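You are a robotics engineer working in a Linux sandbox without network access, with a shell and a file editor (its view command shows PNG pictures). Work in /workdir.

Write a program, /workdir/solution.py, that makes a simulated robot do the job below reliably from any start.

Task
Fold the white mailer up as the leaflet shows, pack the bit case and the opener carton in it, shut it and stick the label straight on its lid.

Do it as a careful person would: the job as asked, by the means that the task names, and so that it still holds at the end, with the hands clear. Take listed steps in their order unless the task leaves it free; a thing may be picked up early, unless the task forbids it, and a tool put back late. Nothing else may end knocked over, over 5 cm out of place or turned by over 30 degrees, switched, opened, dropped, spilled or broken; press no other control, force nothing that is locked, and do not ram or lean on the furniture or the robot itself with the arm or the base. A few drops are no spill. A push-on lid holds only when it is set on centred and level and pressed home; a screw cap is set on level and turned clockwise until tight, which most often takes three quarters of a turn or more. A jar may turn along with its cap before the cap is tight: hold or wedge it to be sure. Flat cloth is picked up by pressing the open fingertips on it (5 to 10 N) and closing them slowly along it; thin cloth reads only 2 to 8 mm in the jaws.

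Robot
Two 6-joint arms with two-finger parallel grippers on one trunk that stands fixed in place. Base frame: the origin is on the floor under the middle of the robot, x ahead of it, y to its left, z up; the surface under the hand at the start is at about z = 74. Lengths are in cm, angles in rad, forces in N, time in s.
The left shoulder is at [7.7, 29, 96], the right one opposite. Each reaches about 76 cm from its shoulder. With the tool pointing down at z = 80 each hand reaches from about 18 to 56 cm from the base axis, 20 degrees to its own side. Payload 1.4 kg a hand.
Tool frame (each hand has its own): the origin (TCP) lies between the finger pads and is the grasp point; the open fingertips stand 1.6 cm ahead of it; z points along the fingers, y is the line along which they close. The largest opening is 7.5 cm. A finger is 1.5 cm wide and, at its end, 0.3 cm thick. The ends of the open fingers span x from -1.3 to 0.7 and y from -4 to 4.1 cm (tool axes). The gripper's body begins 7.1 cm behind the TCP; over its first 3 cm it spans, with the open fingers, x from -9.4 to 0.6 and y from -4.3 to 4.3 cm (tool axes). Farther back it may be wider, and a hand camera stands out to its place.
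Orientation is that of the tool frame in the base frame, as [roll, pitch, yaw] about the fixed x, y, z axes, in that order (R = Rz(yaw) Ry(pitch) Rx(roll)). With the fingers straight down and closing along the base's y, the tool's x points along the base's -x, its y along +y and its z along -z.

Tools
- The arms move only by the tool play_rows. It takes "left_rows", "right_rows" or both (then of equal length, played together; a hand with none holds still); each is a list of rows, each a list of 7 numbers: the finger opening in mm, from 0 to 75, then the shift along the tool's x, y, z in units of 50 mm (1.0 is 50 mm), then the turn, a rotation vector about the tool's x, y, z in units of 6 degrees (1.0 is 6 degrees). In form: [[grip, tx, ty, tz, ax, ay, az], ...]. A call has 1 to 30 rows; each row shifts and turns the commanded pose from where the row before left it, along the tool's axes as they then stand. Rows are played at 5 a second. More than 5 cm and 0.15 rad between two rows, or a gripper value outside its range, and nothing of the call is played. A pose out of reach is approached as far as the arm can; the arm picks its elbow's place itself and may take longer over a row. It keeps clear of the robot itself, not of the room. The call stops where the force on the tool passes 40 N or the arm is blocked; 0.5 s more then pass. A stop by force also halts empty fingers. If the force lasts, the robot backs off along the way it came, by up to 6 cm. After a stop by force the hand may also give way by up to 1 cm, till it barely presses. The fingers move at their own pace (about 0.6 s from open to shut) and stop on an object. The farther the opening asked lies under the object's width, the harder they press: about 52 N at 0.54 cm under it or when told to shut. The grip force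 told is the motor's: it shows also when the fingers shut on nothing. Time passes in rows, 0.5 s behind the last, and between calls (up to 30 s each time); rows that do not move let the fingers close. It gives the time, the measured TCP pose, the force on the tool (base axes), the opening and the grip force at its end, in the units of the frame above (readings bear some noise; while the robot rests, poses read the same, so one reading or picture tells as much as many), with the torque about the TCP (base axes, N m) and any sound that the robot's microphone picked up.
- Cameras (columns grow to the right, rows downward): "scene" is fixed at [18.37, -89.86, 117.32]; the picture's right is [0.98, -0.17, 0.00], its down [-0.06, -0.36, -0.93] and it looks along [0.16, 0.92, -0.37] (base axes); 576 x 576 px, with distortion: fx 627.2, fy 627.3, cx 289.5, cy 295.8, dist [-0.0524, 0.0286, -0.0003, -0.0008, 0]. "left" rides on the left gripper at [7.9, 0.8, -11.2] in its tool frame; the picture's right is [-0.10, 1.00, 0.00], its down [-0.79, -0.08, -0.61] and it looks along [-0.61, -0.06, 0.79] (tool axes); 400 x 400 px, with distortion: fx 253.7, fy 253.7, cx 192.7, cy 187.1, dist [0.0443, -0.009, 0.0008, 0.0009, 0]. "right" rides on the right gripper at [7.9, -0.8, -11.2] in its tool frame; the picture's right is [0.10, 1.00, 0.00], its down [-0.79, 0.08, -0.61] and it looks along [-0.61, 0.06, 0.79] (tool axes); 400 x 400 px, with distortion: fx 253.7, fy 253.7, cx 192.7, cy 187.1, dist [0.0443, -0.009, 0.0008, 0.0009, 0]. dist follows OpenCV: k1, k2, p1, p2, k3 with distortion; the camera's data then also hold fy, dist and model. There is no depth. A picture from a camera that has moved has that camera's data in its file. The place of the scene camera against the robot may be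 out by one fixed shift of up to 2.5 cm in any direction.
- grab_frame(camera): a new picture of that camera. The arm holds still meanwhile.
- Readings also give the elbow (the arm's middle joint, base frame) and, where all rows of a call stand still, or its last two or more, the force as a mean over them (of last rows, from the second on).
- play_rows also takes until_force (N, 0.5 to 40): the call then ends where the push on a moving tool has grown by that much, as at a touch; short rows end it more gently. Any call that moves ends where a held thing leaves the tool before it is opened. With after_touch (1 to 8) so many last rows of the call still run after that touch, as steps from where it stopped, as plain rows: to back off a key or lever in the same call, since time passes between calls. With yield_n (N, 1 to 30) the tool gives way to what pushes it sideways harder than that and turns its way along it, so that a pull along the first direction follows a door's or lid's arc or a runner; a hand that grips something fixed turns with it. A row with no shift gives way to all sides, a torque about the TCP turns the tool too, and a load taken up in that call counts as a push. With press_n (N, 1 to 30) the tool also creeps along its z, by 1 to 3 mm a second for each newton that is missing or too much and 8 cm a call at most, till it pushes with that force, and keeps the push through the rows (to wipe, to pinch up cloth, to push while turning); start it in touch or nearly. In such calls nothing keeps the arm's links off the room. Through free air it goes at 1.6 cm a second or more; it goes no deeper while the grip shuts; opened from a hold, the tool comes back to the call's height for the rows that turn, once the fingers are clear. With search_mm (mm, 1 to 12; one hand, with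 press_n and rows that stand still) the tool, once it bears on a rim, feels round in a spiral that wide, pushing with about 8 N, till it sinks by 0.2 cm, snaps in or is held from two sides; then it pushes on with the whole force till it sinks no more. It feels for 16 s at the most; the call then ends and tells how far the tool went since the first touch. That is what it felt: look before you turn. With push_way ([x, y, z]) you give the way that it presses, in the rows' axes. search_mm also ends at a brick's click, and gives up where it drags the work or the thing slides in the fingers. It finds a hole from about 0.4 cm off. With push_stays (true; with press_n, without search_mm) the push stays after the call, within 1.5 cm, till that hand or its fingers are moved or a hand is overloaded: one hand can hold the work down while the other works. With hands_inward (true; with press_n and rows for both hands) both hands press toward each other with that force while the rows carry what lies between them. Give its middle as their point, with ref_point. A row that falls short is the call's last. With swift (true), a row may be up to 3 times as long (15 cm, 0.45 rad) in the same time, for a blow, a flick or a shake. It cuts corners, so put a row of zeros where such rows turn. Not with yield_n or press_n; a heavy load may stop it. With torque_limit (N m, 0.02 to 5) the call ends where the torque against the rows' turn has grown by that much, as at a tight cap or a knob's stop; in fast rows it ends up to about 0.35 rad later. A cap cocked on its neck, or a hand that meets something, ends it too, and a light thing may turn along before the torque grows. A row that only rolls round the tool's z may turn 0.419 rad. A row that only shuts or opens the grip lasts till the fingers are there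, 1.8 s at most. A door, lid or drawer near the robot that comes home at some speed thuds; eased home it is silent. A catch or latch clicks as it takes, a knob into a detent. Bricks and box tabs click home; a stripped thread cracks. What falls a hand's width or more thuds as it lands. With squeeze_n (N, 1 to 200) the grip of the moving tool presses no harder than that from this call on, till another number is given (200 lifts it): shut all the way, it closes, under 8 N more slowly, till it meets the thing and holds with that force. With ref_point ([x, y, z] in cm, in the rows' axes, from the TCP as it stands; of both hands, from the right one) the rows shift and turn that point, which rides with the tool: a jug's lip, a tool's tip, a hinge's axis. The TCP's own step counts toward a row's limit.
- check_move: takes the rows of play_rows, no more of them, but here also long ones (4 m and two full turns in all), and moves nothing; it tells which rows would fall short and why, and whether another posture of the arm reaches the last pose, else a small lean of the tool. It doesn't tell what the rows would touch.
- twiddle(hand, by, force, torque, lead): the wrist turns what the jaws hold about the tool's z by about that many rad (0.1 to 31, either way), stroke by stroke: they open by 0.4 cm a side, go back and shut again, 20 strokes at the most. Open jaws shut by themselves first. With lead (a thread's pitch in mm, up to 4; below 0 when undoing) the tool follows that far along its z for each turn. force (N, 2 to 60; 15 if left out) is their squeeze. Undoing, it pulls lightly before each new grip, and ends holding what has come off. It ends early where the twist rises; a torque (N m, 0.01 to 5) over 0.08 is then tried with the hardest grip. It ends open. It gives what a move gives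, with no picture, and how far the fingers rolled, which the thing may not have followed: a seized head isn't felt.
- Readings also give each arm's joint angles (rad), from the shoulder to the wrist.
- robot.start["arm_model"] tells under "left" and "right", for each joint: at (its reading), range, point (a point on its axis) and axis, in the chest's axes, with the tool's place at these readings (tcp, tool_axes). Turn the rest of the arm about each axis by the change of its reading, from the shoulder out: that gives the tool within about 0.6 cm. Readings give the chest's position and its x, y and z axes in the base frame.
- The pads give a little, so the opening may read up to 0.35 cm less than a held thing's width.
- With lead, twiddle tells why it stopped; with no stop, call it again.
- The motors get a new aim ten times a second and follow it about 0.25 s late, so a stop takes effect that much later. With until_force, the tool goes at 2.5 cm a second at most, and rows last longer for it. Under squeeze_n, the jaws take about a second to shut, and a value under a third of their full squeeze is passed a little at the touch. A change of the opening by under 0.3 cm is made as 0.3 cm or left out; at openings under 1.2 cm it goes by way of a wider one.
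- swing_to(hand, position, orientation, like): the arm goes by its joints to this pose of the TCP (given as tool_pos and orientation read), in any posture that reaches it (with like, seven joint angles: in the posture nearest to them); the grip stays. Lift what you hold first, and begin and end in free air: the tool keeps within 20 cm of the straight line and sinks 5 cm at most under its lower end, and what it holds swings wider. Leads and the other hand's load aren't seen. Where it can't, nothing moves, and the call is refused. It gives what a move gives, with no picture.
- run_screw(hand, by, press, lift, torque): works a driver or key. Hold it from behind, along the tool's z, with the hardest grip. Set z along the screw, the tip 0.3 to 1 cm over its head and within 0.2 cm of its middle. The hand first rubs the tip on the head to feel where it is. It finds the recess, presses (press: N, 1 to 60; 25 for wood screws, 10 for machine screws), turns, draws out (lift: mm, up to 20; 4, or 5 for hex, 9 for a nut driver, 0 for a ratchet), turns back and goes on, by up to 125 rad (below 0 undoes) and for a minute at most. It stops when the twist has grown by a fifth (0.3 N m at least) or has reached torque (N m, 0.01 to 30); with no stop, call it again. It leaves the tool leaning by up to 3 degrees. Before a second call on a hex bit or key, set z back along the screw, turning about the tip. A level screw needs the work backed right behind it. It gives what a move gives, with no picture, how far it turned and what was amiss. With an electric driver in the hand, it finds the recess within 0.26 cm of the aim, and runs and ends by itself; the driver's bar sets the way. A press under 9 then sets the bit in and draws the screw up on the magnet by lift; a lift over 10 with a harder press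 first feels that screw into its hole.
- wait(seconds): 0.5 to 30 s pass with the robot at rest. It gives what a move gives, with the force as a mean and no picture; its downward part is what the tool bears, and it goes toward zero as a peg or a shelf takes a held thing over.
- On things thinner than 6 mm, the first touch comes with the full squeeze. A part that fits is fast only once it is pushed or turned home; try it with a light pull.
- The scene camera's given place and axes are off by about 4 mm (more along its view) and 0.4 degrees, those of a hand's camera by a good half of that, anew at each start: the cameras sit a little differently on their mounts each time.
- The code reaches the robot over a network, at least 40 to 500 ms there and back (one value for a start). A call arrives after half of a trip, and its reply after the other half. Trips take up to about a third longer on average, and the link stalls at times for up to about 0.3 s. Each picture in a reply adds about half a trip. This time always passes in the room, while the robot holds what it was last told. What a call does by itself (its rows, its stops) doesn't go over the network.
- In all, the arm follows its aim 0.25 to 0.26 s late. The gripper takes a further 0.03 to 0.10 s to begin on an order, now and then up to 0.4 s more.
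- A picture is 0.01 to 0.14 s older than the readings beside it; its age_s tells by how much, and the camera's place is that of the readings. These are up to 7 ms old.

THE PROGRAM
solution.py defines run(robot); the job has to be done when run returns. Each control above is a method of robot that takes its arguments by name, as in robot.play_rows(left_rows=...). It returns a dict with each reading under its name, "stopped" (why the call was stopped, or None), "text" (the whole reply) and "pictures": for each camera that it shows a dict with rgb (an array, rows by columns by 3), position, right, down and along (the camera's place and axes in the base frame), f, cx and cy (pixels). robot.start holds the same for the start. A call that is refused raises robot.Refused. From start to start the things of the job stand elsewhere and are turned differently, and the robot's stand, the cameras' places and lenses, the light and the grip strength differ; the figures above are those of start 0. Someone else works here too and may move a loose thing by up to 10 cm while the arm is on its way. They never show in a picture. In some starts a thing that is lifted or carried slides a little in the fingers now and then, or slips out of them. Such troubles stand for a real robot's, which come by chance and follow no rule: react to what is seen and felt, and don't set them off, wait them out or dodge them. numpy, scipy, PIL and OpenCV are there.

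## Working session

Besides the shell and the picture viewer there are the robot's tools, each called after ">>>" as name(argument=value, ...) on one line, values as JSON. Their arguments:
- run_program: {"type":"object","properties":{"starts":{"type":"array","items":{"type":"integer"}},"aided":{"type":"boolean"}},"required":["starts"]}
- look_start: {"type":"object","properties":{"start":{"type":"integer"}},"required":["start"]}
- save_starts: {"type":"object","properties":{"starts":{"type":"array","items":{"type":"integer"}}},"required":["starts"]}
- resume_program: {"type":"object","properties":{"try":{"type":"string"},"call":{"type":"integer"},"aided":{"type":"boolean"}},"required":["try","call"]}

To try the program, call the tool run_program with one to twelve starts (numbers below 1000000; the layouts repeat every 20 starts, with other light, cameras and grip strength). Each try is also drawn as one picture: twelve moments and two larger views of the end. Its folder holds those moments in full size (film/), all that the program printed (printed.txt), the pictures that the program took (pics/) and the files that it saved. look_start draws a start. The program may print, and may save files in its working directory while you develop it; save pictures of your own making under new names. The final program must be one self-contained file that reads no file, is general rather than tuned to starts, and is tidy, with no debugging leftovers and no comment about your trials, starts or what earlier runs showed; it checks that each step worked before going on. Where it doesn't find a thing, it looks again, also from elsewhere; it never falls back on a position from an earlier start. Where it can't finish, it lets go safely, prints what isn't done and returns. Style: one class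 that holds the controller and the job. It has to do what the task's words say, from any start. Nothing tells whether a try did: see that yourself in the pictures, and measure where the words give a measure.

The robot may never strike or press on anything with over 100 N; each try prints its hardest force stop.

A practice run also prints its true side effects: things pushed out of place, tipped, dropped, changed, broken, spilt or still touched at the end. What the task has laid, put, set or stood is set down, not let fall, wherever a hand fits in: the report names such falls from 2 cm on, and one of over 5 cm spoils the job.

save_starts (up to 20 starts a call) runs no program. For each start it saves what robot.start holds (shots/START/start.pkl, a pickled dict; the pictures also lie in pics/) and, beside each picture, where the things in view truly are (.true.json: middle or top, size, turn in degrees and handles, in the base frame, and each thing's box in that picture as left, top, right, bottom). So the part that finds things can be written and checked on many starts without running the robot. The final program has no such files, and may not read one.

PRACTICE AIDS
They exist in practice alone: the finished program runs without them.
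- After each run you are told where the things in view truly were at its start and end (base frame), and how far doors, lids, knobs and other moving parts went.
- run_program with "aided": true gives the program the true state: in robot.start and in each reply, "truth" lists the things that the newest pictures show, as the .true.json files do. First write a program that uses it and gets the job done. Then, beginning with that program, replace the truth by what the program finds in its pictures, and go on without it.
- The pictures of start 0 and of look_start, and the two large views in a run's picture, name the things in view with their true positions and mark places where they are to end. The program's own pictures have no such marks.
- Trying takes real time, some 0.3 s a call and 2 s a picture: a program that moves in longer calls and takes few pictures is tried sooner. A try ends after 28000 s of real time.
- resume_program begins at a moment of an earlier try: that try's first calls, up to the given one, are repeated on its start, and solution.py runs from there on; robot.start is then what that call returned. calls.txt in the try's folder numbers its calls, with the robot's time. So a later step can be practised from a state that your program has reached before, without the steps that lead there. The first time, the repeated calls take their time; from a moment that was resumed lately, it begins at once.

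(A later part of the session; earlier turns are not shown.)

```bash
cd /workdir && cat src/3_control.py
```

```text
# ---------------------------------------------------------------- the job

# Left-hand poses (point, yaw, pitch, roll) from which the flat blank is seen; the right hand mirrors them.
WIDE_STATIONS = [((11, 12, 13), 10, 10, 0), ((-4, 20, 16), 5, 0, -55), ((-4, 15, 17), -40, 40, 5),
                 ((4, 24, 15), -50, 55, 0), ((12, 16, 13), -105, 0, 10)]
CLOSE_STATIONS = [((0, 12, 7), -100, 25, -20), ((14, 17, 10), -105, -10, 0), ((12, 9, 10), -110, 40, 5),
                  ((-8, 21, 20), -60, 40, 20), ((7, 10, 6), -30, 50, 15), ((6, 15, 9), 20, 65, -5),
                  ((7, 7, 10), 25, 45, -60), ((-10, 7, 11), 5, -10, -45)]
LOOKOUT = ((-1, 21, 15), -70, 25, 0)
OTHER_LOOKOUTS = ((-3, 20, 21), -55, 5, 0), ((2, 27, 19), -70, 20, 0)
PARKED = ((-3, 36, 18), -60, 30, 0)

# Where the mailer is put to raise its lid, to fold the walls and the left side, the right side, the tuck flap, the rest.
FLAT_PLACE, FIRST_PLACE, SECOND_PLACE = vec(28.3, 0, 0), vec(39, 3, 8), vec(38, 16.5, 0)
TUCK_PLACE, LAST_PLACE = vec(37, 3, 0), vec(39, 9, 7)

# Grip force for what is packed, in the order of packing, and where along the label the fingertips take it.
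ITEMS = {'bit case': 20, 'opener carton': 10}
LABEL_GRIP = -2.5

LID_DOUBTS = {'lid': range(10, 95, 12), 'tuck': (45, 60, 88)}


def side_doubts(hand):
    return {f'{hand} outer': (0, 20, 40, 60, 90), f'{hand} top': (0, 40, 81), f'{hand} inner': (0, 45, 98)}


class MailerJob:
    def __init__(self, robot):
        self.robot = robot
        self.reading = robot.start
        self.errors = {LEFT: np.zeros(24), RIGHT: np.zeros(24), 'scene': np.zeros(6)}
        self.sightings, self.blank_frames = [], []
        self.wood_hues = {camera: [] for camera in self.errors}
        self.box = ORIGIN.copy()
        self.folds = dict.fromkeys(PANELS, 0.0)
        self.items = {}
        self.carried = self.label_hold = None
        self.clicks = 0
        self.grips = {hand: 10 * self.opening(hand) for hand in HANDS}
        self.commanded, self.aims = {}, {}
        for hand in HANDS:
            self.rest(hand)

    # ------------------------------------------------------------ controller

    @staticmethod
    def expect(condition, complaint):
        if not condition:
            raise RuntimeError(complaint)

    def opening(self, hand):
        return self.reading[f'{hand}_opening']

    def read_pose(self, hand):
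        return (vec(*self.reading[f'{hand}_tool_pos']),
                Rotation.from_euler('xyz', self.reading[f'{hand}_orientation']).as_matrix())

    def corrected(self, hand, tcp, axes):
        q = inverse(hand, tcp, axes)[0]
        return true_pose(hand, q, gravity_torques(hand, q), self.errors[hand])

    def tip(self, hand, frame=None):
        """The way at which the hand is, in the given frame or the box frame."""
        frame = self.box if frame is None else frame
        tcp, axes = self.corrected(hand, *self.read_pose(hand))
        return to_frame(frame, tcp + axes @ TIP), rot_z(-frame[2]) @ axes

    def aim(self, hand, frame=None):
        """The way to which the hand was last sent, without its force."""
        frame = self.box if frame is None else frame
        return to_frame(frame, self.aims[hand][0]), rot_z(-frame[2]) @ self.aims[hand][1]

    def rest(self, hand):
        """Take the place where the hand is as the start of its next move."""
        self.commanded[hand] = self.read_pose(hand)
        self.aims[hand] = way_to_base(ORIGIN, self.tip(hand, ORIGIN))

    def command_for(self, hand, tip, axes, force):
        """The pose to ask for so that the soft, misreading arm stands at the tip pose and exerts the force."""
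        goal = tip - axes @ TIP
        tcp, turn = goal, axes
        for _ in range(3):
            got = self.corrected(hand, tcp, turn)
            tcp, turn = tcp + goal - got[0], axes @ got[1].T @ turn
        if not force.any():
            return tcp, turn
        q = inverse(hand, tcp, turn)[0]
        _, _, points, directions = forward(hand, q)
        torques = np.cross(directions, tcp + turn @ TIP - points) @ force / 100
        return forward(hand, q + torques / JOINT_STIFFNESS)[:2]

    def slack(self, hand, ways, frame):
        """How far (rad) the joints stay from their limits at these ways; less if the hand nears the trunk."""
        poses = [self.command_for(hand, *way_to_base(frame, way)) for way in ways]
        return min(min(inverse(hand, *pose)[1], trunk_gap(*pose) / 12) for pose in poses)

    def rows_to(self, poses):
        """Rows for each hand that lead from its commanded pose to the given one."""
        gaps = np.array([gap(self.commanded[hand], pose) for hand, pose in poses.items()])
        count = int((gaps / (4.9, 0.147)).max()) + 1
        rows = {hand: [] for hand in poses}
        for hand, pose in poses.items():
            first = last = self.commanded[hand]
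            for i in range(count):
                now = blend(first, pose, (i + 1) / count)
                shift, turn = (now[0] - last[0]) @ last[1], rotation_vector(last[1].T @ now[1])
                rows[hand].append(np.r_[self.grips[hand], shift / 5, np.degrees(turn) / 6].tolist())
                last = now
            self.commanded[hand] = pose
        return rows

    def play(self, path, **options):
        """Play a list of {hand: pose}. Returns why it stopped early, or None."""
        parts = [self.rows_to(poses) for poses in path]
        rows = {hand: [row for part in parts for row in part[hand]] for hand in path[0]}
        for first in range(0, max(map(len, rows.values())), 30):
            self.reading = self.robot.play_rows(
                **{f'{hand}_rows': rows[hand][first:first + 30] for hand in rows}, **options)
            self.clicks += str(self.reading.get('heard')).count('click')
            stop = self.reading['stopped'] or ('out of reach' if 'out of reach' in self.reading['text'] else None)
            if stop:
                for hand in rows:
                    self.rest(hand)
                return str(stop)
        return None

    def move(self, routes, grip=None, step=2.5, free=False, frame=None, loaded=False, **options):
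        """Take the hands through their ways together; a shorter route waits at its end.

        After a move through free air, part of the lag that is left is made up in the next move.
        A loaded move ends where the held thing leaves the hand.
        """
        frame = self.box if frame is None else frame
        path = []
        for leg in range(max(map(len, routes.values()))):
            goals = {hand: way_to_base(frame, ways[min(leg, len(ways) - 1)]) for hand, ways in routes.items()}
            count = 1
            for hand, goal in goals.items():
                distance, turn = gap(self.aims[hand], goal)
                load = np.linalg.norm(goal[2] - self.aims[hand][2])
                count = max(count, *np.ceil([distance / step, (turn + 0.012 * load) / 0.12, load / 5]).astype(int))
            path += [{hand: self.command_for(hand, *blend(self.aims[hand], goal, (i + 1) / count))
                      for hand, goal in goals.items()} for i in range(count)]
            self.aims.update(goals)
        if grip is not None:
            self.grips.update(dict.fromkeys(routes, float(np.clip(grip, 0, 75))))
        stop = self.play(path, **options)
        while stop and ('held thing' in stop or (free and stop == 'out of reach')):
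            if loaded:
                return self.wait(0.5)
            behind = [sum(gap(self.commanded[hand], poses[hand])[0] for hand in routes) for poses in path]
            path = path[np.argmin(behind) + 1:]
            stop = path and self.play(path, **options)
        self.expect(not stop, f'a move was stopped ({stop})')
        self.aims.update(goals)
        if free:
            for hand in routes:
                self.commanded[hand] = blend(self.commanded[hand], self.read_pose(hand), 0.6)

    def go(self, hand, *ways, **options):
        self.move({hand: ways}, **options)

    def both(self, route, **options):
        self.move({hand: route(hand) for hand in HANDS}, **options)

    def swing(self, hand, way, frame=None):
        """Ways from the hand's aim to the given way that are straight in joint space and do not dip."""
        frame = self.box if frame is None else frame
        ends = self.aims[hand], way_to_base(frame, way)
        q = [inverse(hand, end[0] - end[1] @ TIP, end[1])[0] for end in ends]
        ways = []
        for part in (0.25, 0.5, 0.75):
            tcp, axes = forward(hand, q[0] + part * (q[1] - q[0]))[:2]
            tip = tcp + axes @ TIP
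            tip[2] = max(tip[2], min(ends[0][0][2], ends[1][0][2]))
            ways.append((to_frame(frame, tip), rot_z(-frame[2]) @ axes))
        return ways + [way]

    def fly(self, hand, *ways, frame=None, **options):
        """A free move to the first way by the joints, and on through the others."""
        self.go(hand, *self.swing(hand, ways[0], frame), *ways[1:], frame=frame, **{'step': 4, 'free': True, **options})

    def set_grip(self, grip, *hands, **options):
        self.grips.update(dict.fromkeys(hands, float(np.clip(grip, 0, 75))))
        self.play([{hand: self.commanded[hand] for hand in hands}], **options)

    def holds(self, hand, least=0.12, most=0.45):
        return self.grips[hand] == 0 and least <= self.opening(hand) <= most

    def pinch(self, hand, what, least=0.12, most=0.45, **options):
        self.set_grip(0, hand, **options)
        self.expect(self.holds(hand, least, most), f'the {hand} hand missed {what}')

    def press(self, hand, ways, force, **options):
        """Come down on the last of the ways, feel the height there and bear on it."""
        *approach, way = ways
        self.go(hand, *approach, shifted(way, z=1.5), free=True, **options)
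        self.go(hand, shifted(way, z=-0.4), step=0.7)
        felt = shifted(way, z=self.tip(hand)[0][2] - way[0][2])
        self.go(hand, pushing(felt, force))
        missing = force - self.reading[f'{hand}_contact_force'][2]
        if missing > 6:
            self.go(hand, pushing(felt, force + min(missing, 12) - 3))

    def back_out(self, hand):
        """Open a pinch, draw the fingers back along themselves and raise them over the walls."""
        point, axes = self.tip(hand)
        self.go(hand, (point, axes))
        if self.holds(hand, 0.1, 7):
            self.set_grip(10 * self.opening(hand) + 25, hand, squeeze_n=200)
        if point[2] < 15 or abs(point[1]) < 15:
            point = point - 7 * axes[:, 2]
            self.go(hand, (point, axes), (np.maximum(point, (-np.inf, -np.inf, 15)), axes), free=True)

    def wait(self, seconds):
        self.reading = self.robot.wait(seconds=seconds)

    # ------------------------------------------------------------ seeing

    def develop(self, camera, picture):
        """The shot for a picture taken at the present readings."""
        left, _, right = np.linalg.svd(np.c_[picture['right'], picture['down'], picture['along']])
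        mount = {'camera': camera, 'eye': vec(*picture['position']), 'axes': left @ right}
        if camera in HANDS:
            tcp, axes = self.read_pose(camera)
            q = inverse(camera, tcp, axes)[0]
            mount.update(eye=(mount['eye'] - tcp) @ axes, axes=axes.T @ mount['axes'],
                         joints=q, torques=gravity_torques(camera, q))
        shot = {'fy': picture['f'], 'dist': np.zeros(5), **picture, 'mount': mount}
        shot['eye'], shot['axes'] = camera_pose(mount, self.errors[camera])
        hue, shot['green'], shot['light'] = shades(picture['rgb'])
        hues, wood = self.wood_hues[camera], wood_hue(shot, hue)
        if wood is not None and len(hues) < 9:
            hues.append(wood)
        shot['hue'] = hue - (np.median(hues) if hues else -0.4)
        table = (np.abs(shot['hue']) < 0.12) & (shot['light'] > np.log(35))
        for shade, usual in (('green', -0.2), ('light', np.log(110))):
            shot[shade] -= np.median(shot[shade][table]) if table.sum() > 500 else usual
        return shot

    def shoot(self, camera):
        return self.develop(camera, self.robot.grab_frame(camera=camera)['pictures'][camera])

    def withdraw(self, *hands, to=LOOKOUT):
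        """Open the hands and take them to where their cameras overlook the mailer."""
        self.move({hand: self.swing(hand, sided(hand, *to)) for hand in hands}, grip=75, step=4, free=True)

    def shoot_past_fingers(self, camera):
        """A shot in which the camera's own fingers are blacked out."""
        shot = self.shoot(camera)
        if camera in HANDS:
            tips = TIP + np.outer((-0.5, 0.5), self.opening(camera) * EY)
            first, last = np.sort(project({**shot, **shot['mount']}, tips)[:, 0]).astype(int)
            shot['light'][262:] = shot['light'][140:, :first + 8] = shot['light'][140:, last - 8:] = -5
        return shot

    def look(self, doubts=None):
        """Bring the box frame and the folds up to date; if the view is poor, the idle hands look from elsewhere."""
        idle = [hand for hand in HANDS if self.grips[hand] == 75]
        for station in (None, *OTHER_LOOKOUTS):
            if station and idle:
                self.withdraw(*idle, to=station)
            prior = dict(self.folds, x=self.box[0], y=self.box[1], yaw=self.box[2])
            state = fit_mailer([self.shoot_past_fingers(camera) for camera in self.errors], prior, doubts or {})
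            if state:
                self.box, self.folds = frame_of(state), {name: state[name] for name in PANELS}
                return
        self.expect(False, 'the mailer is not seen clearly')

    def look_flat(self):
        """Find the flat blank again near where it was."""
        self.withdraw(*HANDS)
        shots = [self.shoot(camera) for camera in self.errors]
        frame, area = match_blank(shots, self.box, 16, 24)
        if area > 800:
            self.box = frame
        else:
            self.find_blank()
            shots = [self.shoot(camera) for camera in self.errors]
        state = flat_state(self.box)
        self.box = frame_of(fit_edges(shots, state, state, {'x': 2, 'y': 2, 'yaw': 4}, (0.15, 0.005), (8, 5, 3, 2))[0])

    def find_blank(self):
        """Search the whole table for the flat blank, if need be from several places."""
        for stand in (None, ((26, 22, 22), -25, 5, 0), ((30, 34, 18), -60, 20, 0), ((34, 12, 24), 0, -5, 0)):
            if stand:
                self.both(lambda hand: self.swing(hand, sided(hand, *stand), ORIGIN),
                          grip=75, step=4, free=True, frame=ORIGIN)
            shots = [self.shoot(camera) for camera in self.errors]
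            frame, area = match_blank(shots, vec(35, -5, 0), 28, 60)
            if area > 800:
                self.box = frame
                return
        self.expect(False, 'the flat mailer was not found')

    def survey(self, stations):
        """Look at the flat blank from the stations and calibrate arms and cameras on it."""
        index = len(self.blank_frames)
        frame = vec(np.clip(self.box[0], 32, 36), np.clip(self.box[1], -8, 8), 0)
        shots = []
        for number, station in enumerate(stations):
            self.both(lambda hand: self.swing(hand, sided(hand, *station), frame),
                      grip=75, step=4, free=True, frame=frame)
            shots += [self.shoot(camera) for camera in (self.errors if number == 1 else HANDS)]
        errors, frames = self.errors, self.blank_frames + [self.box]
        for _ in range(2):
            sightings = []
            for shot in shots:
                shot['eye'], shot['axes'] = camera_pose(shot['mount'], errors[shot['mount']['camera']])
                seen = locate_camera(shot, frames[-1])
                if seen:
                    sightings.append((shot['mount'], index, seen))
            errors, frames, misfits = calibrate(self.sightings + sightings, errors, frames)
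        for hand in HANDS:
            good = sum(mount['camera'] == hand and misfit < 7
                       for (mount, *_), misfit in zip(sightings, misfits[len(self.sightings):]))
            self.expect(good >= 0.7 * len(stations), 'the pictures of the flat mailer do not agree')
        self.sightings += sightings
        self.errors, self.blank_frames, self.box = errors, list(frames), frames[-1].copy()
        for hand in HANDS:
            self.aims[hand] = way_to_base(ORIGIN, self.tip(hand, ORIGIN))

    def overlook(self, hand, point, distance):
        """The way, in the base frame, from which the hand's camera best looks down on the point."""
        def way(yaw, pitch):
            axes = tool(yaw, pitch)
            return point - axes @ (3.5 - 0.3 * distance, 0, distance), axes

        def merit(choice):
            return min(self.slack(hand, [way(*choice)], ORIGIN), 0.25) - abs(choice[1] + 15) / 400 - abs(choice[0]) / 3000

        return way(*max(itertools.product(range(-60, 61, 20), range(-15, 46, 10)), key=merit))

    def find(self, hand, name, near=None):
        """Look for a thing on the hand's side of the table, and again from close above till it is seen whole."""
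        height = LABEL_HEIGHT if name == 'label' else 0
        places = [vec(x, SIDE[hand] * y, height) for x, y in ((42, 34), (34, 24), (52, 26), (48, 44), (32, 42))]
        for place in ([] if near is None else [vec(*near[:2], height)]) + places:
            distance = 12 if near is not None and (place[:2] == near[:2]).all() else 22 - height
            for _ in range(4):
                self.fly(hand, self.overlook(hand, place, distance), grip=75, frame=ORIGIN)
                seen = spot(self.shoot_past_fingers(hand) if height else self.shoot(hand), name, height)
                if not seen or seen[1] > 9 or SIDE[hand] * seen[0][1] < 0:
                    break
                if seen[1] < 1 and np.linalg.norm(seen[0][:2] - place[:2]) < 4 and distance == 12:
                    return seen[0]
                place, distance = vec(*seen[0][:2], height), 12
        self.expect(False, f'the {name} was not found')
```

```bash
cd /workdir && sed -n 1,420p src/4_steps.py
```

```text
    # ------------------------------------------------------------ making room

    def item_grasp(self, item, target):
        """Tool axes, in the item's frame, and the target frame that leave the left arm most room to move."""
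        choices = []
        for end, target_end, pitch in itertools.product((0, 180), (0, 180), (15, 30, 0, -12, 42)):
            axes, there = tool(end, pitch), target + vec(0, 0, target_end)
            room = min(self.slack(LEFT, [(z * EZ, axes) for z in (0.6, 9)], frame) for frame in (item, there))
            choices.append((min(room, 0.2) - abs(pitch - 15) / 600 + room / 50, axes, there))
        return max(choices, key=lambda choice: choice[0])[1:]

    def item_frame(self, name, near, level=0):
        """The frame, turned like the given one, in which the left camera sees the whole item; None if it does not."""
        seen = spot(self.shoot(LEFT), name, level)
        if seen and seen[1] < 1.2:
            return vec(*seen[0][:2], near[2] + wrap(seen[0][2] - near[2], 180))
        return None

    def pick(self, name, target):
        """Grip the item and lift it a little. Returns the tool axes, and the target frame for that grip."""
        def check():
            seen = self.item_frame(name, item)
            self.expect(seen is not None and (np.abs(seen - item) < (1.2, 1.2, 10)).all(), f'the {name} has moved')

        item = self.items[name] = self.find(LEFT, name, self.items.get(name))
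        axes, there = self.item_grasp(item, target)
        self.fly(LEFT, (7 * EZ, axes), (3.2 * EZ, axes), grip=75, frame=item)
        check()
        self.go(LEFT, (0.7 * EZ, axes), step=0.3, frame=item, until_force=15)
        check()
        self.pinch(LEFT, f'the {name}', *SIZES[name][1] + vec(-0.5, 0.3), squeeze_n=ITEMS[name])
        self.carried = name, axes
        self.carry([(3.7 * EZ, axes)], item)
        return axes, there

    def carry(self, ways, frame, step=2.5):
        """Move the held item; if it slips out, note where that was."""
        name = self.carried[0]
        self.go(LEFT, *ways, step=step, frame=frame, loaded=True)
        if not self.holds(LEFT, *SIZES[name][1] + vec(-0.5, 0.3)):
            self.items[name], self.carried = self.tip(LEFT, ORIGIN)[0] * (1, 1, 0), None
            self.expect(False, f'the {name} slipped from the fingers')

    def set_down(self, frame, level):
        """Lower the item that hangs over the frame, allowing for where it sits in the fingers."""
        name, axes = self.carried
        point = self.tip(LEFT, frame)[0]
        seen = self.item_frame(name, frame, point[2] - 0.7)
        aim = frame if seen is None else vec(*to_base(frame, point)[:2], frame[2]) + frame - seen
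        self.carry([(point[2] * EZ, axes), ((level + 0.55) * EZ, axes)], aim, step=1.2)
        self.set_grip(10 * self.opening(LEFT) + 10, LEFT, squeeze_n=200)
        self.items[name], self.carried = frame, None
        self.go(LEFT, (10 * EZ, axes), free=True, frame=aim)

    def clear_table(self):
        """Set the things to be packed aside if they lie where the mailer will be folded."""
        def corners(name, frame):
            return to_base(frame, SIZES[name] * list(itertools.product((-.5, 0, .5), (-.5, .5), (0,))))[:, :2]

        places = self.items
        places.update({name: self.find(LEFT, name, places.get(name)) for name in ITEMS})
        for name, other in itertools.permutations(ITEMS):
            if corners(name, places[name])[:, 1].min() > 30:
                continue
            taken = np.vstack([corners(other, places[other]), to_base(self.box, RIM_POINTS)[:, :2]])
            sites = [vec(x, *site) for x in range(35, 56, 2) for site in ((35, 0), (39, 0), (43.5, 0), (38, 90))]
            site = max(sites, key=lambda site: min(np.linalg.norm(
                corners(name, site)[:, None] - taken, axis=2).min(), 3.8) - 0.03 * np.abs(site - (41, 34, 0)).sum())
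            axes, site = self.pick(name, site)
            self.carry(self.swing(LEFT, (3.7 * EZ, axes), site), site)
            self.set_down(site, 0)

    def slide(self, target):
        """Slide the flat blank towards the target frame, with the fingertips of both hands on its side flaps."""
        def touch(hand, part=0, z=0):
            point, axes = sided(hand, (3.5, 12, CARD + 0.3 + z), -60, 8, 0)
            return to_base(self.box + (target - self.box) * part, point) - TABLE * EZ, axes

        def dragged(hand):
            ways = [touch(hand, part) for part in np.linspace(0, 1.15, 6)]
            lead = (ways[-1][0] - ways[0][0]) / max(gap(ways[0], ways[-1])[0], 1)
            return [shifted(way, *1.5 * lead) for way in ways]

        self.both(lambda hand: self.swing(hand, touch(hand, z=6), ORIGIN) + [touch(hand, z=1.2)],
                  grip=0, step=4, free=True, frame=ORIGIN)
        self.both(lambda hand: [touch(hand)] * 6, frame=ORIGIN, press_n=3)
        self.both(dragged, step=1.2, frame=ORIGIN, press_n=3)
        self.box = target.copy()
        for hand in HANDS:
            self.rest(hand)
        self.both(lambda hand: [shifted(self.aim(hand), z=z) for z in (2, 7)], free=True)

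    def centre(self):
        """Bring the flat blank square in front of the robot, and near, so that its far end is clear of the leaflet."""
        for _ in range(10):
            self.look_flat()
            if (np.abs(self.box - FLAT_PLACE) < (0.9, 2, 4)).all():
                return
            self.slide(FLAT_PLACE)
        self.expect(False, 'the flat mailer does not slide')

    # ------------------------------------------------------------ front and back walls

    def lift_wing(self):
        """Crease the left wing so that it stands clear of the table and a finger fits under it."""
        axes = tool(14, 25, -8)

        def finger(y, z):
            way = by_finger((vec(17.5, y, z), axes), np.sign(axes[1, 1]), 45)
            return way[0] + 0.6 * axes[:, 0] * np.sign(axes[2, 0]), axes

        self.fly(LEFT, finger(14.1, 8), finger(14.1, 1.2), grip=45)
        hold = vec(15.5, 2, 0.6), tool(20, 26, 34)
        self.press(RIGHT, self.swing(RIGHT, shifted(hold, -1.5, -2, 7)) + [hold], 18, grip=0, step=4)
        for radius in (2.8, 2.2, 1.7):
            self.go(LEFT, finger(14.1, -0.7), step=0.5)
            level = self.tip(LEFT)[0][2] - finger(14.1, 0)[0][2] + 0.12
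            self.go(LEFT, finger(14.1, level), finger(8.15 + radius, level), step=0.5)
            self.go(LEFT, *[finger(4.4 + radius + 3.75 * cos(angle), level + 5.03 * sin(angle))
                            for angle in (1.5, 3, 4.5, 6, *np.linspace(8, 50, 7))], step=1.2)
            lifted = self.tip(LEFT)[0][1] - self.aim(LEFT)[0][1] > 1.1
            self.go(LEFT, finger(14.8, 5))
            if lifted:
                break
            self.go(LEFT, finger(14.3, 1.2), free=True)
        self.expect(lifted, 'the wing slips off the finger')
        self.go(RIGHT, hold, shifted(hold, x=-2, z=5), free=True)
        self.folds['left wing'] = 14

    def raise_lid(self):
        """Lift the lid by its wing till it stays off the table, then swing it upright on a finger and pinch it."""
        def under(x, y, z):
            return by_finger((vec(x, y, z), tool(22, 0, -68)), 1, 75)

        self.fly(LEFT, under(15.5, 17, 7), under(15.5, 16, 1.5), grip=75)
        hold = vec(-3.5, -7, 0.65), tool(90, 44)
        self.press(RIGHT, self.swing(RIGHT, shifted(hold, z=5.5)) + [hold], 22, grip=50)
        self.go(LEFT, under(15.5, 15, 0.3), under(17, 10.3, 0.3), step=0.7)
        self.go(LEFT, *[lid_lift(angle, by_wing=True) for angle in range(6, 49, 6)], step=2)
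        self.wait(2)
        self.go(LEFT, *[lid_lift(angle, by_wing=True) for angle in (40, 30, 20, 10, 4)], lid_lift(4), step=2)
        self.go(LEFT, *[lid_lift(angle) for angle in (*range(12, 67, 9), 75, 85, 96)], step=2)
        for grip in (50, 25, 0):
            self.go(LEFT, lid_lift(96, grip), grip=grip)
        self.expect(self.holds(LEFT), 'the left hand missed the lid')
        self.go(LEFT, lid_pinch(98, 98, 7))
        self.go(RIGHT, shifted(hold, z=1), shifted(hold, -2, -6, 7.5), free=True)
        self.folds.update({'back': 85, 'lid': 12, 'left wing': 6})

    def lid_angles(self):
        """The angles of the back wall and the lid from the table."""
        return self.folds['back'], self.folds['back'] + self.folds['lid']

    def take_lid(self, way):
        if gap(self.tip(LEFT), way)[0] > 3:
            self.fly(LEFT, shifted(way, y=11, z=2), grip=75)
        self.go(LEFT, way, step=1.5)
        self.pinch(LEFT, 'the lid')

    def drag_blank(self):
        """Take the blank by its upright lid to where it is folded; the floor trails behind the lid."""
        self.withdraw(RIGHT)
        target, trail = FIRST_PLACE + (-0.3, -0.3, 1), vec(4, 2.5, 3)
        for _ in range(3):
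            self.box = target + trail
            self.go(LEFT, lid_pinch(98, 98, 2), step=1.5)
            self.expect(self.holds(LEFT), 'the lid slipped from the fingers')
            self.box = target.copy()
            self.withdraw(RIGHT)
            self.look({'back': (75, 85, 95), 'lid': (-10, 5, 20)})
            if (np.abs(self.box - target) < (0.8, 1.5, 4)).all():
                break
            trail += target - self.box

    def fold_back_wall(self):
        """Overbend the back wall so that it stays upright, and bend the lid back out of the way."""
        if self.folds['back'] < 35:
            if self.folds['back'] < 6:
                self.centre()
                self.lift_wing()
            self.raise_lid()
        else:
            back, lid = self.lid_angles()
            self.take_lid(lid_pinch(back, lid))
            self.go(LEFT, *[lid_pinch(*angles, 7) for angles in np.linspace((back, lid), (98, 98), 6)], step=1.5)
        self.drag_blank()
        self.go(LEFT, *[lid_pinch(angle, angle, 7) for angle in np.linspace(100, 137, 9)], step=1.5)
        self.folds.update(back=136, lid=2)
        self.look()
        self.expect(self.holds(LEFT) and abs(self.folds['back'] - 136) < 12, 'the back wall does not follow the lid')
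        clear = vec(2, -14, 14), tool(65, 30, 4)
        self.fly(RIGHT, clear, back_push(136, off=4), grip=0, step=2.5)
        self.go(RIGHT, back_push(136), back_push(141, 12), step=1)
        self.move({LEFT: [lid_pinch(149, 137), lid_pinch(157, 135)], RIGHT: [back_push(149, 20), back_push(157, 28)]},
                  step=0.5)
        self.wait(2)
        self.go(LEFT, *[lid_pinch(154, lid) for lid in (127, 117, 107)], step=1)
        self.wait(4)
        self.go(LEFT, lid_pinch(154, 127))
        self.move({LEFT: [lid_pinch(147, 121, 3), lid_pinch(139, 115, 7)],
                   RIGHT: [back_push(149, 14), back_push(141, 8)]}, step=0.5)
        self.go(RIGHT, back_push(138, off=4), clear, free=True)
        self.go(LEFT, *[lid_pinch(angle, angle - 24, 4) for angle in np.linspace(134, 96, 8)], step=2)
        self.go(LEFT, lid_pinch(96, 72), grip=50)
        self.folds.update({'back': 95, 'lid': -30, 'left wing': 10, 'left back ear': -42, 'right back ear': -42})
        self.withdraw(RIGHT)
        self.look()
        self.expect(self.folds['back'] > 84 and self.folds['lid'] < -12, 'the back wall springs back')

    def raise_front_wall(self):
        """Lift the blank by its lid to get a finger under the front wall, and turn that wall upright."""
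        back = self.folds['back']
        lid = back + self.folds['lid'] + 5

        def held(lift):
            return shifted(lid_pinch(back, lid), z=lift)

        def wall(angle, force=0, radius=3.3):
            return front_pinch(angle, force, radius, pitch=26, y=-5)

        def scoop(x, z):
            return vec(x, -5, z) + 3.75 * slope(46), wall(44)[1]

        self.take_lid(held(0))
        self.fly(RIGHT, (vec(-9, -9, 12), wall(70)[1]), scoop(-12.4, 3), scoop(-12.4, 0.9), grip=75, step=2.5)
        self.go(LEFT, held(3), held(6.8), step=1.5)
        self.go(RIGHT, scoop(-9.3, 0.9), step=1)
        self.go(LEFT, held(0.8), step=1.2)
        for grip in (50, 25, 0):
            self.go(RIGHT, blend(wall(44)[:2], scoop(-9.3, 0.9), grip / 75), grip=grip)
        self.expect(self.holds(RIGHT), 'the right hand missed the front wall')
        self.go(LEFT, held(0.3), grip=45)
        self.go(RIGHT, wall(50, 6), *[wall(angle, 10) for angle in (60, 75, 90)], step=1.5)
        self.go(LEFT, shifted(held(0), y=9, z=3), free=True)
        self.folds['front'] = 87
        self.withdraw(LEFT)
        self.box[0] += 1.5
        self.look()

    def fold_front_wall(self):
        """Overbend the front wall while the left hand holds the floor down, and keep hold of that wall."""
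        if self.folds['front'] < 38:
            self.raise_front_wall()
        hold = vec(2.6, 5.5, 0.65), tool(-90, 32, 8)
        self.fly(LEFT, shifted(hold, -2.6, 9.5, 9.5), shifted(hold, z=2.5), grip=0, step=2.5)
        self.press(LEFT, [hold], 23)
        if self.holds(RIGHT):
            self.go(RIGHT, front_pinch(88, 0, 3.8, 26, -5))
            self.set_grip(20, RIGHT)
            self.go(RIGHT, front_pinch(72, 0, 4.5, 26, -5), free=True)
        self.go(RIGHT, front_pinch(60, 0, 8, 26, -5), free=True)
        self.go(RIGHT, front_push(30, radius=7.5), front_push(30), grip=0, free=True)
        self.go(RIGHT, *[front_push(angle) for angle in np.linspace(50, 138, 9)],
                front_push(146, 14), front_push(156, 27), step=1.5)
        self.wait(6)
        self.go(RIGHT, *[front_push(angle) for angle in np.linspace(142, 72, 8)])
        self.folds.update({'front': 92, 'left front ear': -38, 'right front ear': -38})
        self.go(RIGHT, front_pinch(75, radius=8.5), free=True)
        self.take_front_wall()
        self.go(LEFT, shifted(hold, z=1), shifted(hold, -1.6, 0.5, 8.5), shifted(hold, -2, 10, 12), free=True)

    def take_front_wall(self):
        angle = self.folds['front']
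        self.fly(RIGHT, front_pinch(angle, radius=8.5), step=2.5)
        self.set_grip(35, RIGHT)
        self.go(RIGHT, front_pinch(angle), step=1.5)
        self.pinch(RIGHT, 'the front wall')
        self.go(RIGHT, front_pinch(92, 10))

    # ------------------------------------------------------------ side walls

    def fold_ears(self, hand):
        """Overbend the two ears on this hand's side, so that they stay turned in."""
        def back(angle, turned=None):
            turned = angle if turned is None else turned
            axes = sided(hand, ORIGIN, np.interp(turned, [-50, 30, 100], [0, 12, 35]),
                         np.interp(turned, [-50, 100], [5, -8]), -58)[1]
            return ear_point(hand, 'back', angle, 83), axes

        def front(angle, turned=None):
            roll = np.interp(angle if turned is None else turned, [110, 150], [0, -15])
            return ear_point(hand, 'front', angle, 90), sided(hand, ORIGIN, -75, 50, roll)[1]

        side = SIDE[hand]
        self.fly(hand, *[sided(hand, point, 0, 5, -58) for point in ((9, 20, 9), (11, 15, 2.4), (10.8, 11.6, 2.2))],
                 grip=0, step=2.5)
        self.go(hand, *[back(angle) for angle in np.linspace(-30, 158, 11)], step=1.2)
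        self.wait(4)
        self.go(hand, *[back(angle, 100) for angle in (130, 105, 80, 60)], shifted(back(60, 100), y=4 * side, z=3),
                step=1.5, free=True)
        self.go(hand, sided(hand, (-3, 20, 11), -30, 30, -25), shifted(front(-58), -2, 4 * side, 3),
                shifted(front(-58), x=-1), free=True)
        self.go(hand, *[front(angle) for angle in np.linspace(-40, 158, 11)], step=1.2)
        self.wait(4)
        self.go(hand, *[front(angle, 0) for angle in (130, 105, 80, 60)], shifted(front(60), y=4 * side, z=4),
                step=1.5, free=True)
        self.folds.update({f'{hand} front ear': 85, f'{hand} back ear': 87})

    def raise_flap(self, hand):
        """The other hand lifts the box for a moment, so that a finger gets under the long side flap."""
        holder = OTHER[hand]
        if holder == RIGHT:
            up = front_pinch(80, 6), front_pinch(62), shifted(front_pinch(62), z=3.5)
            down = front_pinch(64), front_pinch(90, 15)
        else:
            up, down = (side_pinch(LEFT), side_pinch(LEFT, 6.5)), (side_pinch(LEFT), side_pinch(LEFT, force=15))
        self.fly(hand, flap_push(hand, 24, 9, 0, -30), flap_push(hand, 25, 3, 0, -50), flap_push(hand, 24.5, 1, 0, -50),
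                 grip=0, step=2.5)
        self.go(holder, *up)
        self.go(hand, flap_push(hand, 20.3, 0.9, 0, -50), step=1)
        self.go(holder, *down, step=1)
        self.go(hand, flap_push(hand, 19.8, 1.8, 0, -48), step=1.2)
        self.folds.update({f'{hand} outer': 6, f'{hand} top': 6, f'{hand} inner': 5})
        self.look()
        self.expect(self.holds(holder, most=1.3), 'the mailer slipped from the fingers')
        self.expect(placed_height(self.folds, f'{hand} inner') > 1, 'the finger did not get under the side flap')
        self.go(hand, *[flap_push(hand, *place) for place in (
            (19, 3, 5, -42), (17.8, 4.8, 18, -36), (15.8, 6.8, 30, -30), (13, 8.7, 33, -25))], step=1.2)

    def roll_flap(self, hand):
        """Roll the flap over the ears into a double wall and press its tabs into the floor's slots."""
        self.go(hand, flap_push(hand, 12, 9, 33, -20, 65, x=-1), grip=65, step=1.2)
        self.go(hand, *[flap_push(hand, y, z, 33, roll, 65, x=-1) for y, z, roll in (
            (10, 9.7, -15), (7.5, 9.7, -20), (5.3, 8.6, -22), (4, 7, -22))], step=1.2)
        for inner, outer in (((4, 5.8), (9.8, 4.3)), ((4.6, 4.2), (9.7, 3.7)), ((5.2, 3.2), (9.8, 3.3)),
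                             ((6, 2.4), (9.8, 2.8)), ((6.8, 2.3), (9.8, 2.6))):
            way, grip = astride(hand, inner, outer)
            self.go(hand, way, grip=grip, step=0.5)
        self.go(hand, side_pinch(hand, 2.4, y=8.6, roll=5), grip=0)
        self.go(hand, side_pinch(hand, 2.4, y=8.8), side_pinch(hand, 2.4, roll=-4), side_pinch(hand, 2.4), step=0.1)
        self.clicks = 0
        for squeeze, depth, force in ((14, 1, 14), (22, 0.4, 20), (32, 0.2, 26)):
            self.set_grip(0, hand, squeeze_n=squeeze)
            self.go(hand, side_pinch(hand, 2.4 - depth, force=force), step=0.3)
            self.go(hand, side_pinch(hand, self.tip(hand)[0][2]))
            self.set_grip(12, hand, squeeze_n=200)
            if self.clicks >= 2:
                break
            self.go(hand, side_pinch(hand, 2.6), step=0.5)
        self.set_grip(35, hand)
        self.go(hand, side_pinch(hand, 10.5), free=True)
        self.folds.update({f'{hand} {name}': angle for name, angle in (
            ('outer', 90), ('top', 81), ('inner', 98), ('front ear', 89), ('back ear', 89))}, front=89)

    def fold_side(self, hand):
        ears = {f'{hand} {wall} ear': (-40, 0, 45, 85) for wall in ('front', 'back')}
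        if self.folds[f'{hand} outer'] < 80:
            (self.hold_by_front if hand == LEFT else self.hold_by_side)()
            self.withdraw(hand)
            self.look()
            if min(self.folds[ear] for ear in ears) < 65:
                self.fold_ears(hand)
                self.withdraw(hand)
                self.look(ears)
                self.expect(min(self.folds[ear] for ear in ears) > 55, f'the {hand} ears spring back')
            self.raise_flap(hand)
            self.roll_flap(hand)
            self.withdraw(hand)
            self.look(side_doubts(hand))
        self.expect(self.folds[f'{hand} outer'] > 80, f'the {hand} side wall does not lock')

    def hold_by_front(self):
        """The right hand, pinching the front wall, puts the box in its first place and holds it down."""
        if not self.holds(RIGHT):
            self.take_front_wall()
        self.go(RIGHT, front_pinch(92, 1))
        self.box = FIRST_PLACE + (1, 0, 0)
        self.go(RIGHT, front_pinch(92, 1), front_pinch(92, 15), step=1)

    def hold_by_side(self, target=SECOND_PLACE):
        """The left hand, pinching the side wall, takes the box to the target frame and holds it down."""
        if not self.holds(LEFT, 0.6, 1.3):
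            self.fly(LEFT, side_pinch(LEFT, 11), side_pinch(LEFT, 8), grip=35)
            self.go(LEFT, side_pinch(LEFT))
            self.pinch(LEFT, 'the side wall', 0.6, 1.3)
        if self.holds(RIGHT):
            self.go(RIGHT, front_pinch(90), grip=30)
            self.go(RIGHT, front_pinch(90, radius=9), (vec(-8, -16, 14), tool(45, 20)), free=True)
        elif target[1] < self.box[1]:
            self.fly(RIGHT, sided(RIGHT, *PARKED), frame=target)
        self.go(LEFT, side_pinch(LEFT, 3.6))
        self.box = target.copy()
        self.go(LEFT, side_pinch(LEFT, 3.6), side_pinch(LEFT), side_pinch(LEFT, force=12), step=2)
        self.expect(self.holds(LEFT, 0.6, 1.3), 'the side wall slipped from the fingers')

    # ------------------------------------------------------------ tuck flap, packing, wings, shutting

    def crease_tuck(self):
        self.withdraw(RIGHT, to=PARKED)
        self.hold_by_side(TUCK_PLACE)
        self.withdraw(RIGHT)
        self.look()
        back, lid = self.lid_angles()
        self.fly(RIGHT, tuck_pinch(back, lid, 32, 4, -16), tuck_pinch(back, lid, 32, y=-11), grip=75, step=2.5)
        self.go(RIGHT, tuck_pinch(back, lid, 32), step=1.5)
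        self.pinch(RIGHT, 'the tuck flap')
        self.go(RIGHT, *[tuck_pinch(back, lid + (47 - lid) * part, 32 + 78 * part) for part in np.linspace(0.1, 1, 10)])
        self.wait(3)
        self.go(RIGHT, *[tuck_pinch(back, 47 + (lid - 47) * part, 110 - 48 * part) for part in np.linspace(0.2, 1, 5)])
        self.set_grip(30, RIGHT)
        self.go(RIGHT, tuck_pinch(back, lid, 62, 5, -12), free=True)
        self.folds['tuck'] = 58
        self.withdraw(RIGHT)
        self.look({'tuck': (0, 20, 40, 60)})
        self.expect(self.folds['tuck'] > 45, 'the tuck flap springs back')

    def stand_box(self):
        """Leave the box standing in its last place, with both hands free to look at it."""
        self.withdraw(*[hand for hand in HANDS if not self.holds(hand, most=1.3)])
        if not self.holds(LEFT, most=1.3):
            self.look()
        if self.holds(LEFT, most=1.3) or (np.abs(self.box - LAST_PLACE) > (2.5, 3.5, 10)).any():
            self.hold_by_side(LAST_PLACE)
            self.go(LEFT, side_pinch(LEFT))
            self.set_grip(35, LEFT)
            self.go(LEFT, side_pinch(LEFT, 11), free=True)
            self.withdraw(*HANDS)
            self.look()

    def pack(self, name, level):
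```

```bash
cd /workdir && sed -n 420,680p src/4_steps.py
```

```text
    def pack(self, name, level):
        self.stand_box()
        self.withdraw(RIGHT, to=PARKED)
        inside_box, axes = vec(*to_base(self.box, 0.3 * EX)[:2], self.box[2] - 90), tool(90, 15)
        if np.linalg.norm(self.items[name][:2] - self.box[:2]) > 7:
            axes, inside_box = self.pick(name, inside_box)
            beside = to_frame(inside_box, to_base(self.box, (-2, 20.5, 3.7))), axes
            self.carry([*self.swing(LEFT, beside, inside_box), shifted(beside, z=6), (9.7 * EZ, axes)], inside_box)
            self.set_down(inside_box, level)
        else:
            self.fly(LEFT, (12 * EZ, axes), grip=75, frame=inside_box)
        seen = spot(self.shoot(LEFT), name)
        self.go(LEFT, shifted(self.aim(LEFT), x=-1, y=18), step=4, free=True)
        if not seen or np.linalg.norm(seen[0][:2] - self.box[:2]) > 5:
            self.items[name] = vec(*to_base(self.box, 20 * EY)[:2], 0)
            self.expect(False, f'the {name} is not in the box')

    def crease_wings(self):
        """Pinch both wings and twist each in turn, while the other hand steadies the lid."""
        back, lid = self.lid_angles()

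        def wing(hand, angle, **offsets):
            return wing_pinch(hand, back, lid, angle, **offsets)

        self.both(lambda hand: self.swing(hand, wing(hand, 28, aside=3.5, along=11)) + [wing(hand, 28, aside=2)],
                  grip=75)
        self.both(lambda hand: [wing(hand, 28), wing(hand, 35)], step=1.2)
        self.set_grip(0, LEFT, RIGHT)
        self.expect(self.holds(LEFT) and self.holds(RIGHT), 'a hand missed its wing')
        self.move({LEFT: [wing(LEFT, angle) for angle in np.linspace(45, 120, 9)], RIGHT: [wing(RIGHT, 40)]})
        self.wait(3)
        self.move({LEFT: [wing(LEFT, angle) for angle in np.linspace(110, 45, 8)],
                   RIGHT: [wing(RIGHT, angle) for angle in np.linspace(40, 120, 9)]})
        self.wait(3)
        self.move({LEFT: [wing(LEFT, angle) for angle in np.linspace(50, 65, 6)],
                   RIGHT: [wing(RIGHT, angle) for angle in np.linspace(110, 65, 6)]})
        self.set_grip(30, LEFT, RIGHT)
        self.both(lambda hand: [wing(hand, 65, depth=8), wing(hand, 50, depth=10)], free=True)
        self.folds.update({'left wing': 62, 'right wing': 62})

    def flatten_wings(self):
        """Clamp both wings against the lid, so that they stay at a right angle, and crease the lid forwards."""
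        back, lid = self.lid_angles()

        def clamp(places, grip=None, **options):
            ways = {hand: [wing_clamp(hand, back, *place, grip) for place in places] for hand in HANDS}
            self.both(lambda hand: [way for way, _ in ways[hand]], grip=ways[LEFT][-1][1], **options)

        clamp([(lid, 11.5, 3.5)], 55)
        clamp([(lid, 8.5, 3.5), (lid, 6.1, 3.3)], 55, step=1)
        for y, over in ((5.6, 2.8), (5, 2), (4.6, 1.3)):
            clamp([(lid, y, over)], step=0.5)
        for first, last in ((lid + 8, 85), (93, 110), (115, 135)):
            clamp([(angle, 4.6, 1.3) for angle in np.linspace(first, last, 4)])
        self.wait(4)
        clamp([(130, 5.8, 2.8), (120, 8, 3.2), (115, 10, 3.2)], 40, step=1.2)
        self.both(lambda hand: [shifted(self.aim(hand), y=SIDE[hand], z=5)], free=True)
        self.folds.update({'back': 87, 'lid': 16, 'left wing': 95, 'right wing': 95})

    def fold_wings(self):
        wings = {f'{hand} wing': (10, 40, 65, 95) for hand in HANDS}
        self.stand_box()
        if min(self.folds[wing] for wing in wings) < 45:
            self.crease_wings()
            self.look()
        self.flatten_wings()
        self.withdraw(*HANDS)
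        self.look(wings)
        self.expect(min(self.folds[wing] for wing in wings) > 83, 'the wings spring back')

    def lower_lid(self):
        """Lower the lid with the left hand while the right steers the tuck flap in behind the front wall."""
        back, lid = 88, self.lid_angles()[1]
        tuck = self.folds['tuck'] if lid < 128 else 50
        start = tuck_push(back, lid, tuck, 1.2)
        self.move({LEFT: self.swing(LEFT, (vec(10, 12, 14), tool(-90, 45))) + [lid_push(back, lid, off=2.5)],
                   RIGHT: self.swing(RIGHT, shifted(start, y=-14, z=1)) + [shifted(start, y=-4, z=2)]},
                  grip=0, free=True)
        if lid < 128:
            self.go(RIGHT, shifted(start, z=0.7), *[tuck_push(back, angle, tuck + 0.35 * (angle - lid), 1.2)
                                                    for angle in np.linspace(lid, 126, 5)], step=1)
            self.go(LEFT, lid_push(back, 122, off=2), lid_push(back, 122), lid_push(back, 128), step=0.8)
            self.move({LEFT: [lid_push(back, angle) for angle in (132, 136, 140)],
                       RIGHT: [tuck_push(back, angle, tuck + 8, 1.2) for angle in (130, 132, 134)]}, step=0.8)
        else:
            self.go(LEFT, lid_push(back, 140), step=0.8)
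        self.move({LEFT: [lid_push(back, 140)],
                   RIGHT: [tuck_push(back, 136, tuck - 12, 2.5), tuck_push(back, 139, tuck - 10),
                           *[tuck_push(back, 139, angle) for angle in np.linspace(tuck, 118, 6)]]}, step=0.7, free=True)
        for angle, bend, radius in ((142, 120, 3.8), (147, 120, 3.6), (152, 118, 3.3), (156, 114, 2.9), (159, 109, 2.5)):
            self.move({LEFT: [lid_push(back, angle + 1.5)], RIGHT: [tuck_push(back, angle, bend, radius)]},
                      step=0.5, free=True)
        self.go(RIGHT, shifted(self.aim(RIGHT), x=-2, z=0.6), (vec(-8, -8, 12), self.aim(RIGHT)[1]), step=1)
        self.go(LEFT, *[lid_push(back, angle) for angle in (167, 174, 180)], lid_push(back, 180, 15), step=0.5)
        self.wait(6)
        self.go(LEFT, *[lid_push(back, angle) for angle in (180, 170, 160, 130)], step=0.7)
        self.folds.update({'back': 89, 'lid': 92, 'tuck': 88, 'left wing': 90, 'right wing': 90})

    def shut(self):
        if self.folds['lid'] < 82:
            self.lower_lid()
            self.withdraw(*HANDS)
            self.look(LID_DOUBTS)
        self.expect(self.folds['lid'] > 82, 'the lid does not stay shut')

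    # ------------------------------------------------------------ the label

    def label_grasp(self, label):
        """The droop and the hold that leave the right arm most room both to peel the label and to lay it."""
        def room(choice):
            grip = vec(LABEL_GRIP, 0, LABEL_HEIGHT), label_axes(choice[0], choice[1][2])
            peel = [shifted(grip, x=x, z=z) for x, z in ((-4, 4), (-4, 0.8), (0, 0), (1, 8))]
            lay = [label_way(*choice, 7), label_way(*choice, 0.7), shifted(label_way(*choice, 1.8), x=-3)]
            return min(self.slack(RIGHT, peel, label), self.slack(RIGHT, lay, self.box), 0.2) - choice[0] / 500

        return max(((droop, vec(LABEL_GRIP, 0, skew)) for droop in range(25, 61, 5) for skew in range(10, 56, 5)),
                   key=room)

    def peel_label(self):
        label = self.find(RIGHT, 'label')
        droop, hold = self.label_grasp(label)
        grip = vec(LABEL_GRIP, 0, LABEL_HEIGHT), label_axes(droop, hold[2])
        self.fly(RIGHT, shifted(grip, x=-4, z=4), shifted(grip, x=-4, z=0.8), grip=30, frame=label)
        self.go(RIGHT, shifted(grip, x=-2, z=0.3), grip, step=0.8, frame=label, until_force=20)
        self.set_grip(0, RIGHT)
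        self.go(RIGHT, *[shifted(grip, x=x, z=z) for x, z in ((0, 1), (0.3, 2.5), (0.8, 4.5), (1, 7), (0, 9))],
                step=0.6, frame=label)
        shot = self.shoot(RIGHT)
        points = to_base(label, list(itertools.product((1, 2, 3), (-2, 0, 2), [LABEL_HEIGHT])))
        self.expect((sample(shot['light'], project(shot, points)) > 0).mean() < 0.3, 'the label stayed on its feeder')
        self.label_hold = droop, hold

    def measure_hold(self, hold):
        """Show the label to the left camera, to see how it really sits in the right hand."""
        self.fly(RIGHT, (vec(40, -9, 11), rot_z(65) @ label_axes(18, 0)), step=2.5, frame=ORIGIN)
        point, axes = self.tip(RIGHT, ORIGIN)
        plane = axes @ label_axes(0, hold[2]).T @ rot_y(4)
        for view in (tool(-60, 20), tool(-35, 18)):
            self.fly(LEFT, (point - hold[0] * plane[:, 0] - 12 * view[:, 2], view), grip=75, frame=ORIGIN)
            seen = spot(seen_from(self.shoot_past_fingers(LEFT), point + TABLE * EZ, plane), 'label')
            if seen and seen[1] < 0.8 and np.linalg.norm(seen[0][:2] - VIEW_CENTRE[:2]) < 5:
                hold = vec(*to_frame(seen[0], VIEW_CENTRE)[:2], hold[2] - seen[0][2])
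                break
        self.withdraw(LEFT)
        return hold

    def lay_label(self):
        """Lay the label down from its far end, hold that end down with the left hand and let go."""
        droop, hold = self.label_hold
        hold = self.measure_hold(hold)
        self.look()
        self.fly(RIGHT, label_way(droop, hold, 8), step=2.5)
        touch = (SIZES['label'][0] / 2 - hold[0]) * sin(droop)
        self.go(RIGHT, *[label_way(droop, hold, height) for height in np.linspace(touch + 0.5, 0.7, 5)], step=0.5)
        self.fly(LEFT, lid_touch(LEFT, 3, 9, 5), lid_touch(LEFT, 2.8, z=2), grip=0)
        self.go(LEFT, lid_touch(LEFT, 2.8), lid_touch(LEFT, 2.8, force=6), step=0.6)
        release = label_way(droop, hold, 1.2)
        self.go(RIGHT, release, grip=12)
        self.label_hold = None
        self.go(RIGHT, shifted(release, x=-3, z=0.6), step=0.5, free=True)
        self.go(RIGHT, shifted(release, x=-3, z=4), free=True)

    def stick_label(self):
        """Lay the label, rub it flat while the right hand holds the box, and see that its print is on the lid."""
        if self.label_hold:
            self.lay_label()
        self.withdraw(RIGHT)
        self.press(RIGHT, [lid_touch(RIGHT, 0, -6, 4), lid_touch(RIGHT, 0, -5.4)], 13, grip=0)
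        for y in (0, 1.8, -1.8):
            self.go(LEFT, *[lid_touch(LEFT, x, y, z, force) for x, z, force in (
                (3.2, 0.8, 0), (3.2, 0, 0), (3.2, 0, 4), (-3.6, 0, 4), (-3.6, 0, 0), (-3.6, 0.8, 0))], step=1)
        self.go(LEFT, lid_touch(LEFT, -3, z=3), lid_touch(LEFT, 0, 12, 8), free=True)
        self.go(RIGHT, lid_touch(RIGHT, 0, -5.4), lid_touch(RIGHT, 0, -6, 4), free=True)
        self.withdraw(*HANDS)
        self.look(LID_DOUBTS)
        self.expect(self.folds['lid'] > 82, 'the lid has come open')
        centre = to_base(self.box, LABEL_PLACE)
        self.fly(LEFT, self.overlook(LEFT, centre - TABLE * EZ, 12), frame=ORIGIN)
        shot = seen_from(self.shoot(LEFT), centre, rot_z(self.box[2]))
        light = top_view(shot, shot['light'], VIEW_CENTRE[0] + np.arange(-4, 4, 0.1), np.arange(-3, 3, 0.1), 0)
        self.withdraw(LEFT)
        self.expect((light < cv2.blur(light, (15, 15)) - 0.1).mean() > 0.04, 'the label is not seen on the lid')

    # ------------------------------------------------------------ the whole job

    def prepare(self):
        self.find_blank()
        self.survey(WIDE_STATIONS)

    def square_blank(self):
        self.centre()
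        self.survey(CLOSE_STATIONS)

    def steps(self):
        """Each step's name, its method, and the angles at which a failed attempt may leave its folds."""
        return [
            ('find the mailer', self.prepare, None),
            ('make room', self.clear_table, None),
            ('square the mailer', self.square_blank, None),
            ('fold the back wall', self.fold_back_wall, {'back': range(0, 110, 12), 'lid': range(-30, 31, 15)}),
            ('fold the front wall', self.fold_front_wall, {'front': range(0, 110, 12)}),
            ('fold the left side', lambda: self.fold_side(LEFT), side_doubts(LEFT)),
            ('fold the right side', lambda: self.fold_side(RIGHT), side_doubts(RIGHT)),
            ('crease the tuck flap', self.crease_tuck, {'tuck': range(0, 70, 15)}),
            ('pack the bit case', lambda: self.pack('bit case', CARD), {}),
            ('pack the opener carton', lambda: self.pack('opener carton', CARD + SIZES['bit case'][2]), {}),
            ('fold the wings', self.fold_wings,
             {'lid': range(-30, 31, 15), **{f'{hand} wing': (10, 40, 65, 95) for hand in HANDS}}),
            ('shut the lid', self.shut, LID_DOUBTS),
            ('peel the label', self.peel_label, {}),
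            ('stick the label on', self.stick_label, None)]

    def let_go(self):
        """Put back what is being carried and take both hands off the work."""
        if self.carried:
            name, axes = self.carried
            self.carry([shifted(self.tip(LEFT), z=10 - self.tip(LEFT)[0][2])], self.box)
            self.carry(self.swing(LEFT, (10 * EZ, axes), self.items[name]), self.items[name])
            self.set_down(self.items[name], 0)
        for hand in HANDS:
            self.back_out(hand)

    def attempt(self, name, *actions):
        try:
            for action in actions:
                action()
        except (RuntimeError, self.robot.Refused) as trouble:
            print(f'Trying to {name}: {trouble}.')
            return False
        return True

    def complete(self, name, step, doubts):
        """Do a step; after a failure, let go, see how things stand and take it up again."""
        def review():
            if doubts is not None:
                self.withdraw(*HANDS)
                self.look(doubts)

        return self.attempt(name, step) or any(self.attempt(name, self.let_go, review, step) for _ in range(5))

    def run(self):
        steps = self.steps()
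        while steps and self.complete(*steps[0]):
            del steps[0]
        if steps:
            any(self.attempt('let go', self.let_go) for _ in range(3))
            print('Not done: ' + ', '.join(name for name, *_ in steps) + '.')


def run(robot):
    MailerJob(robot).run()
```

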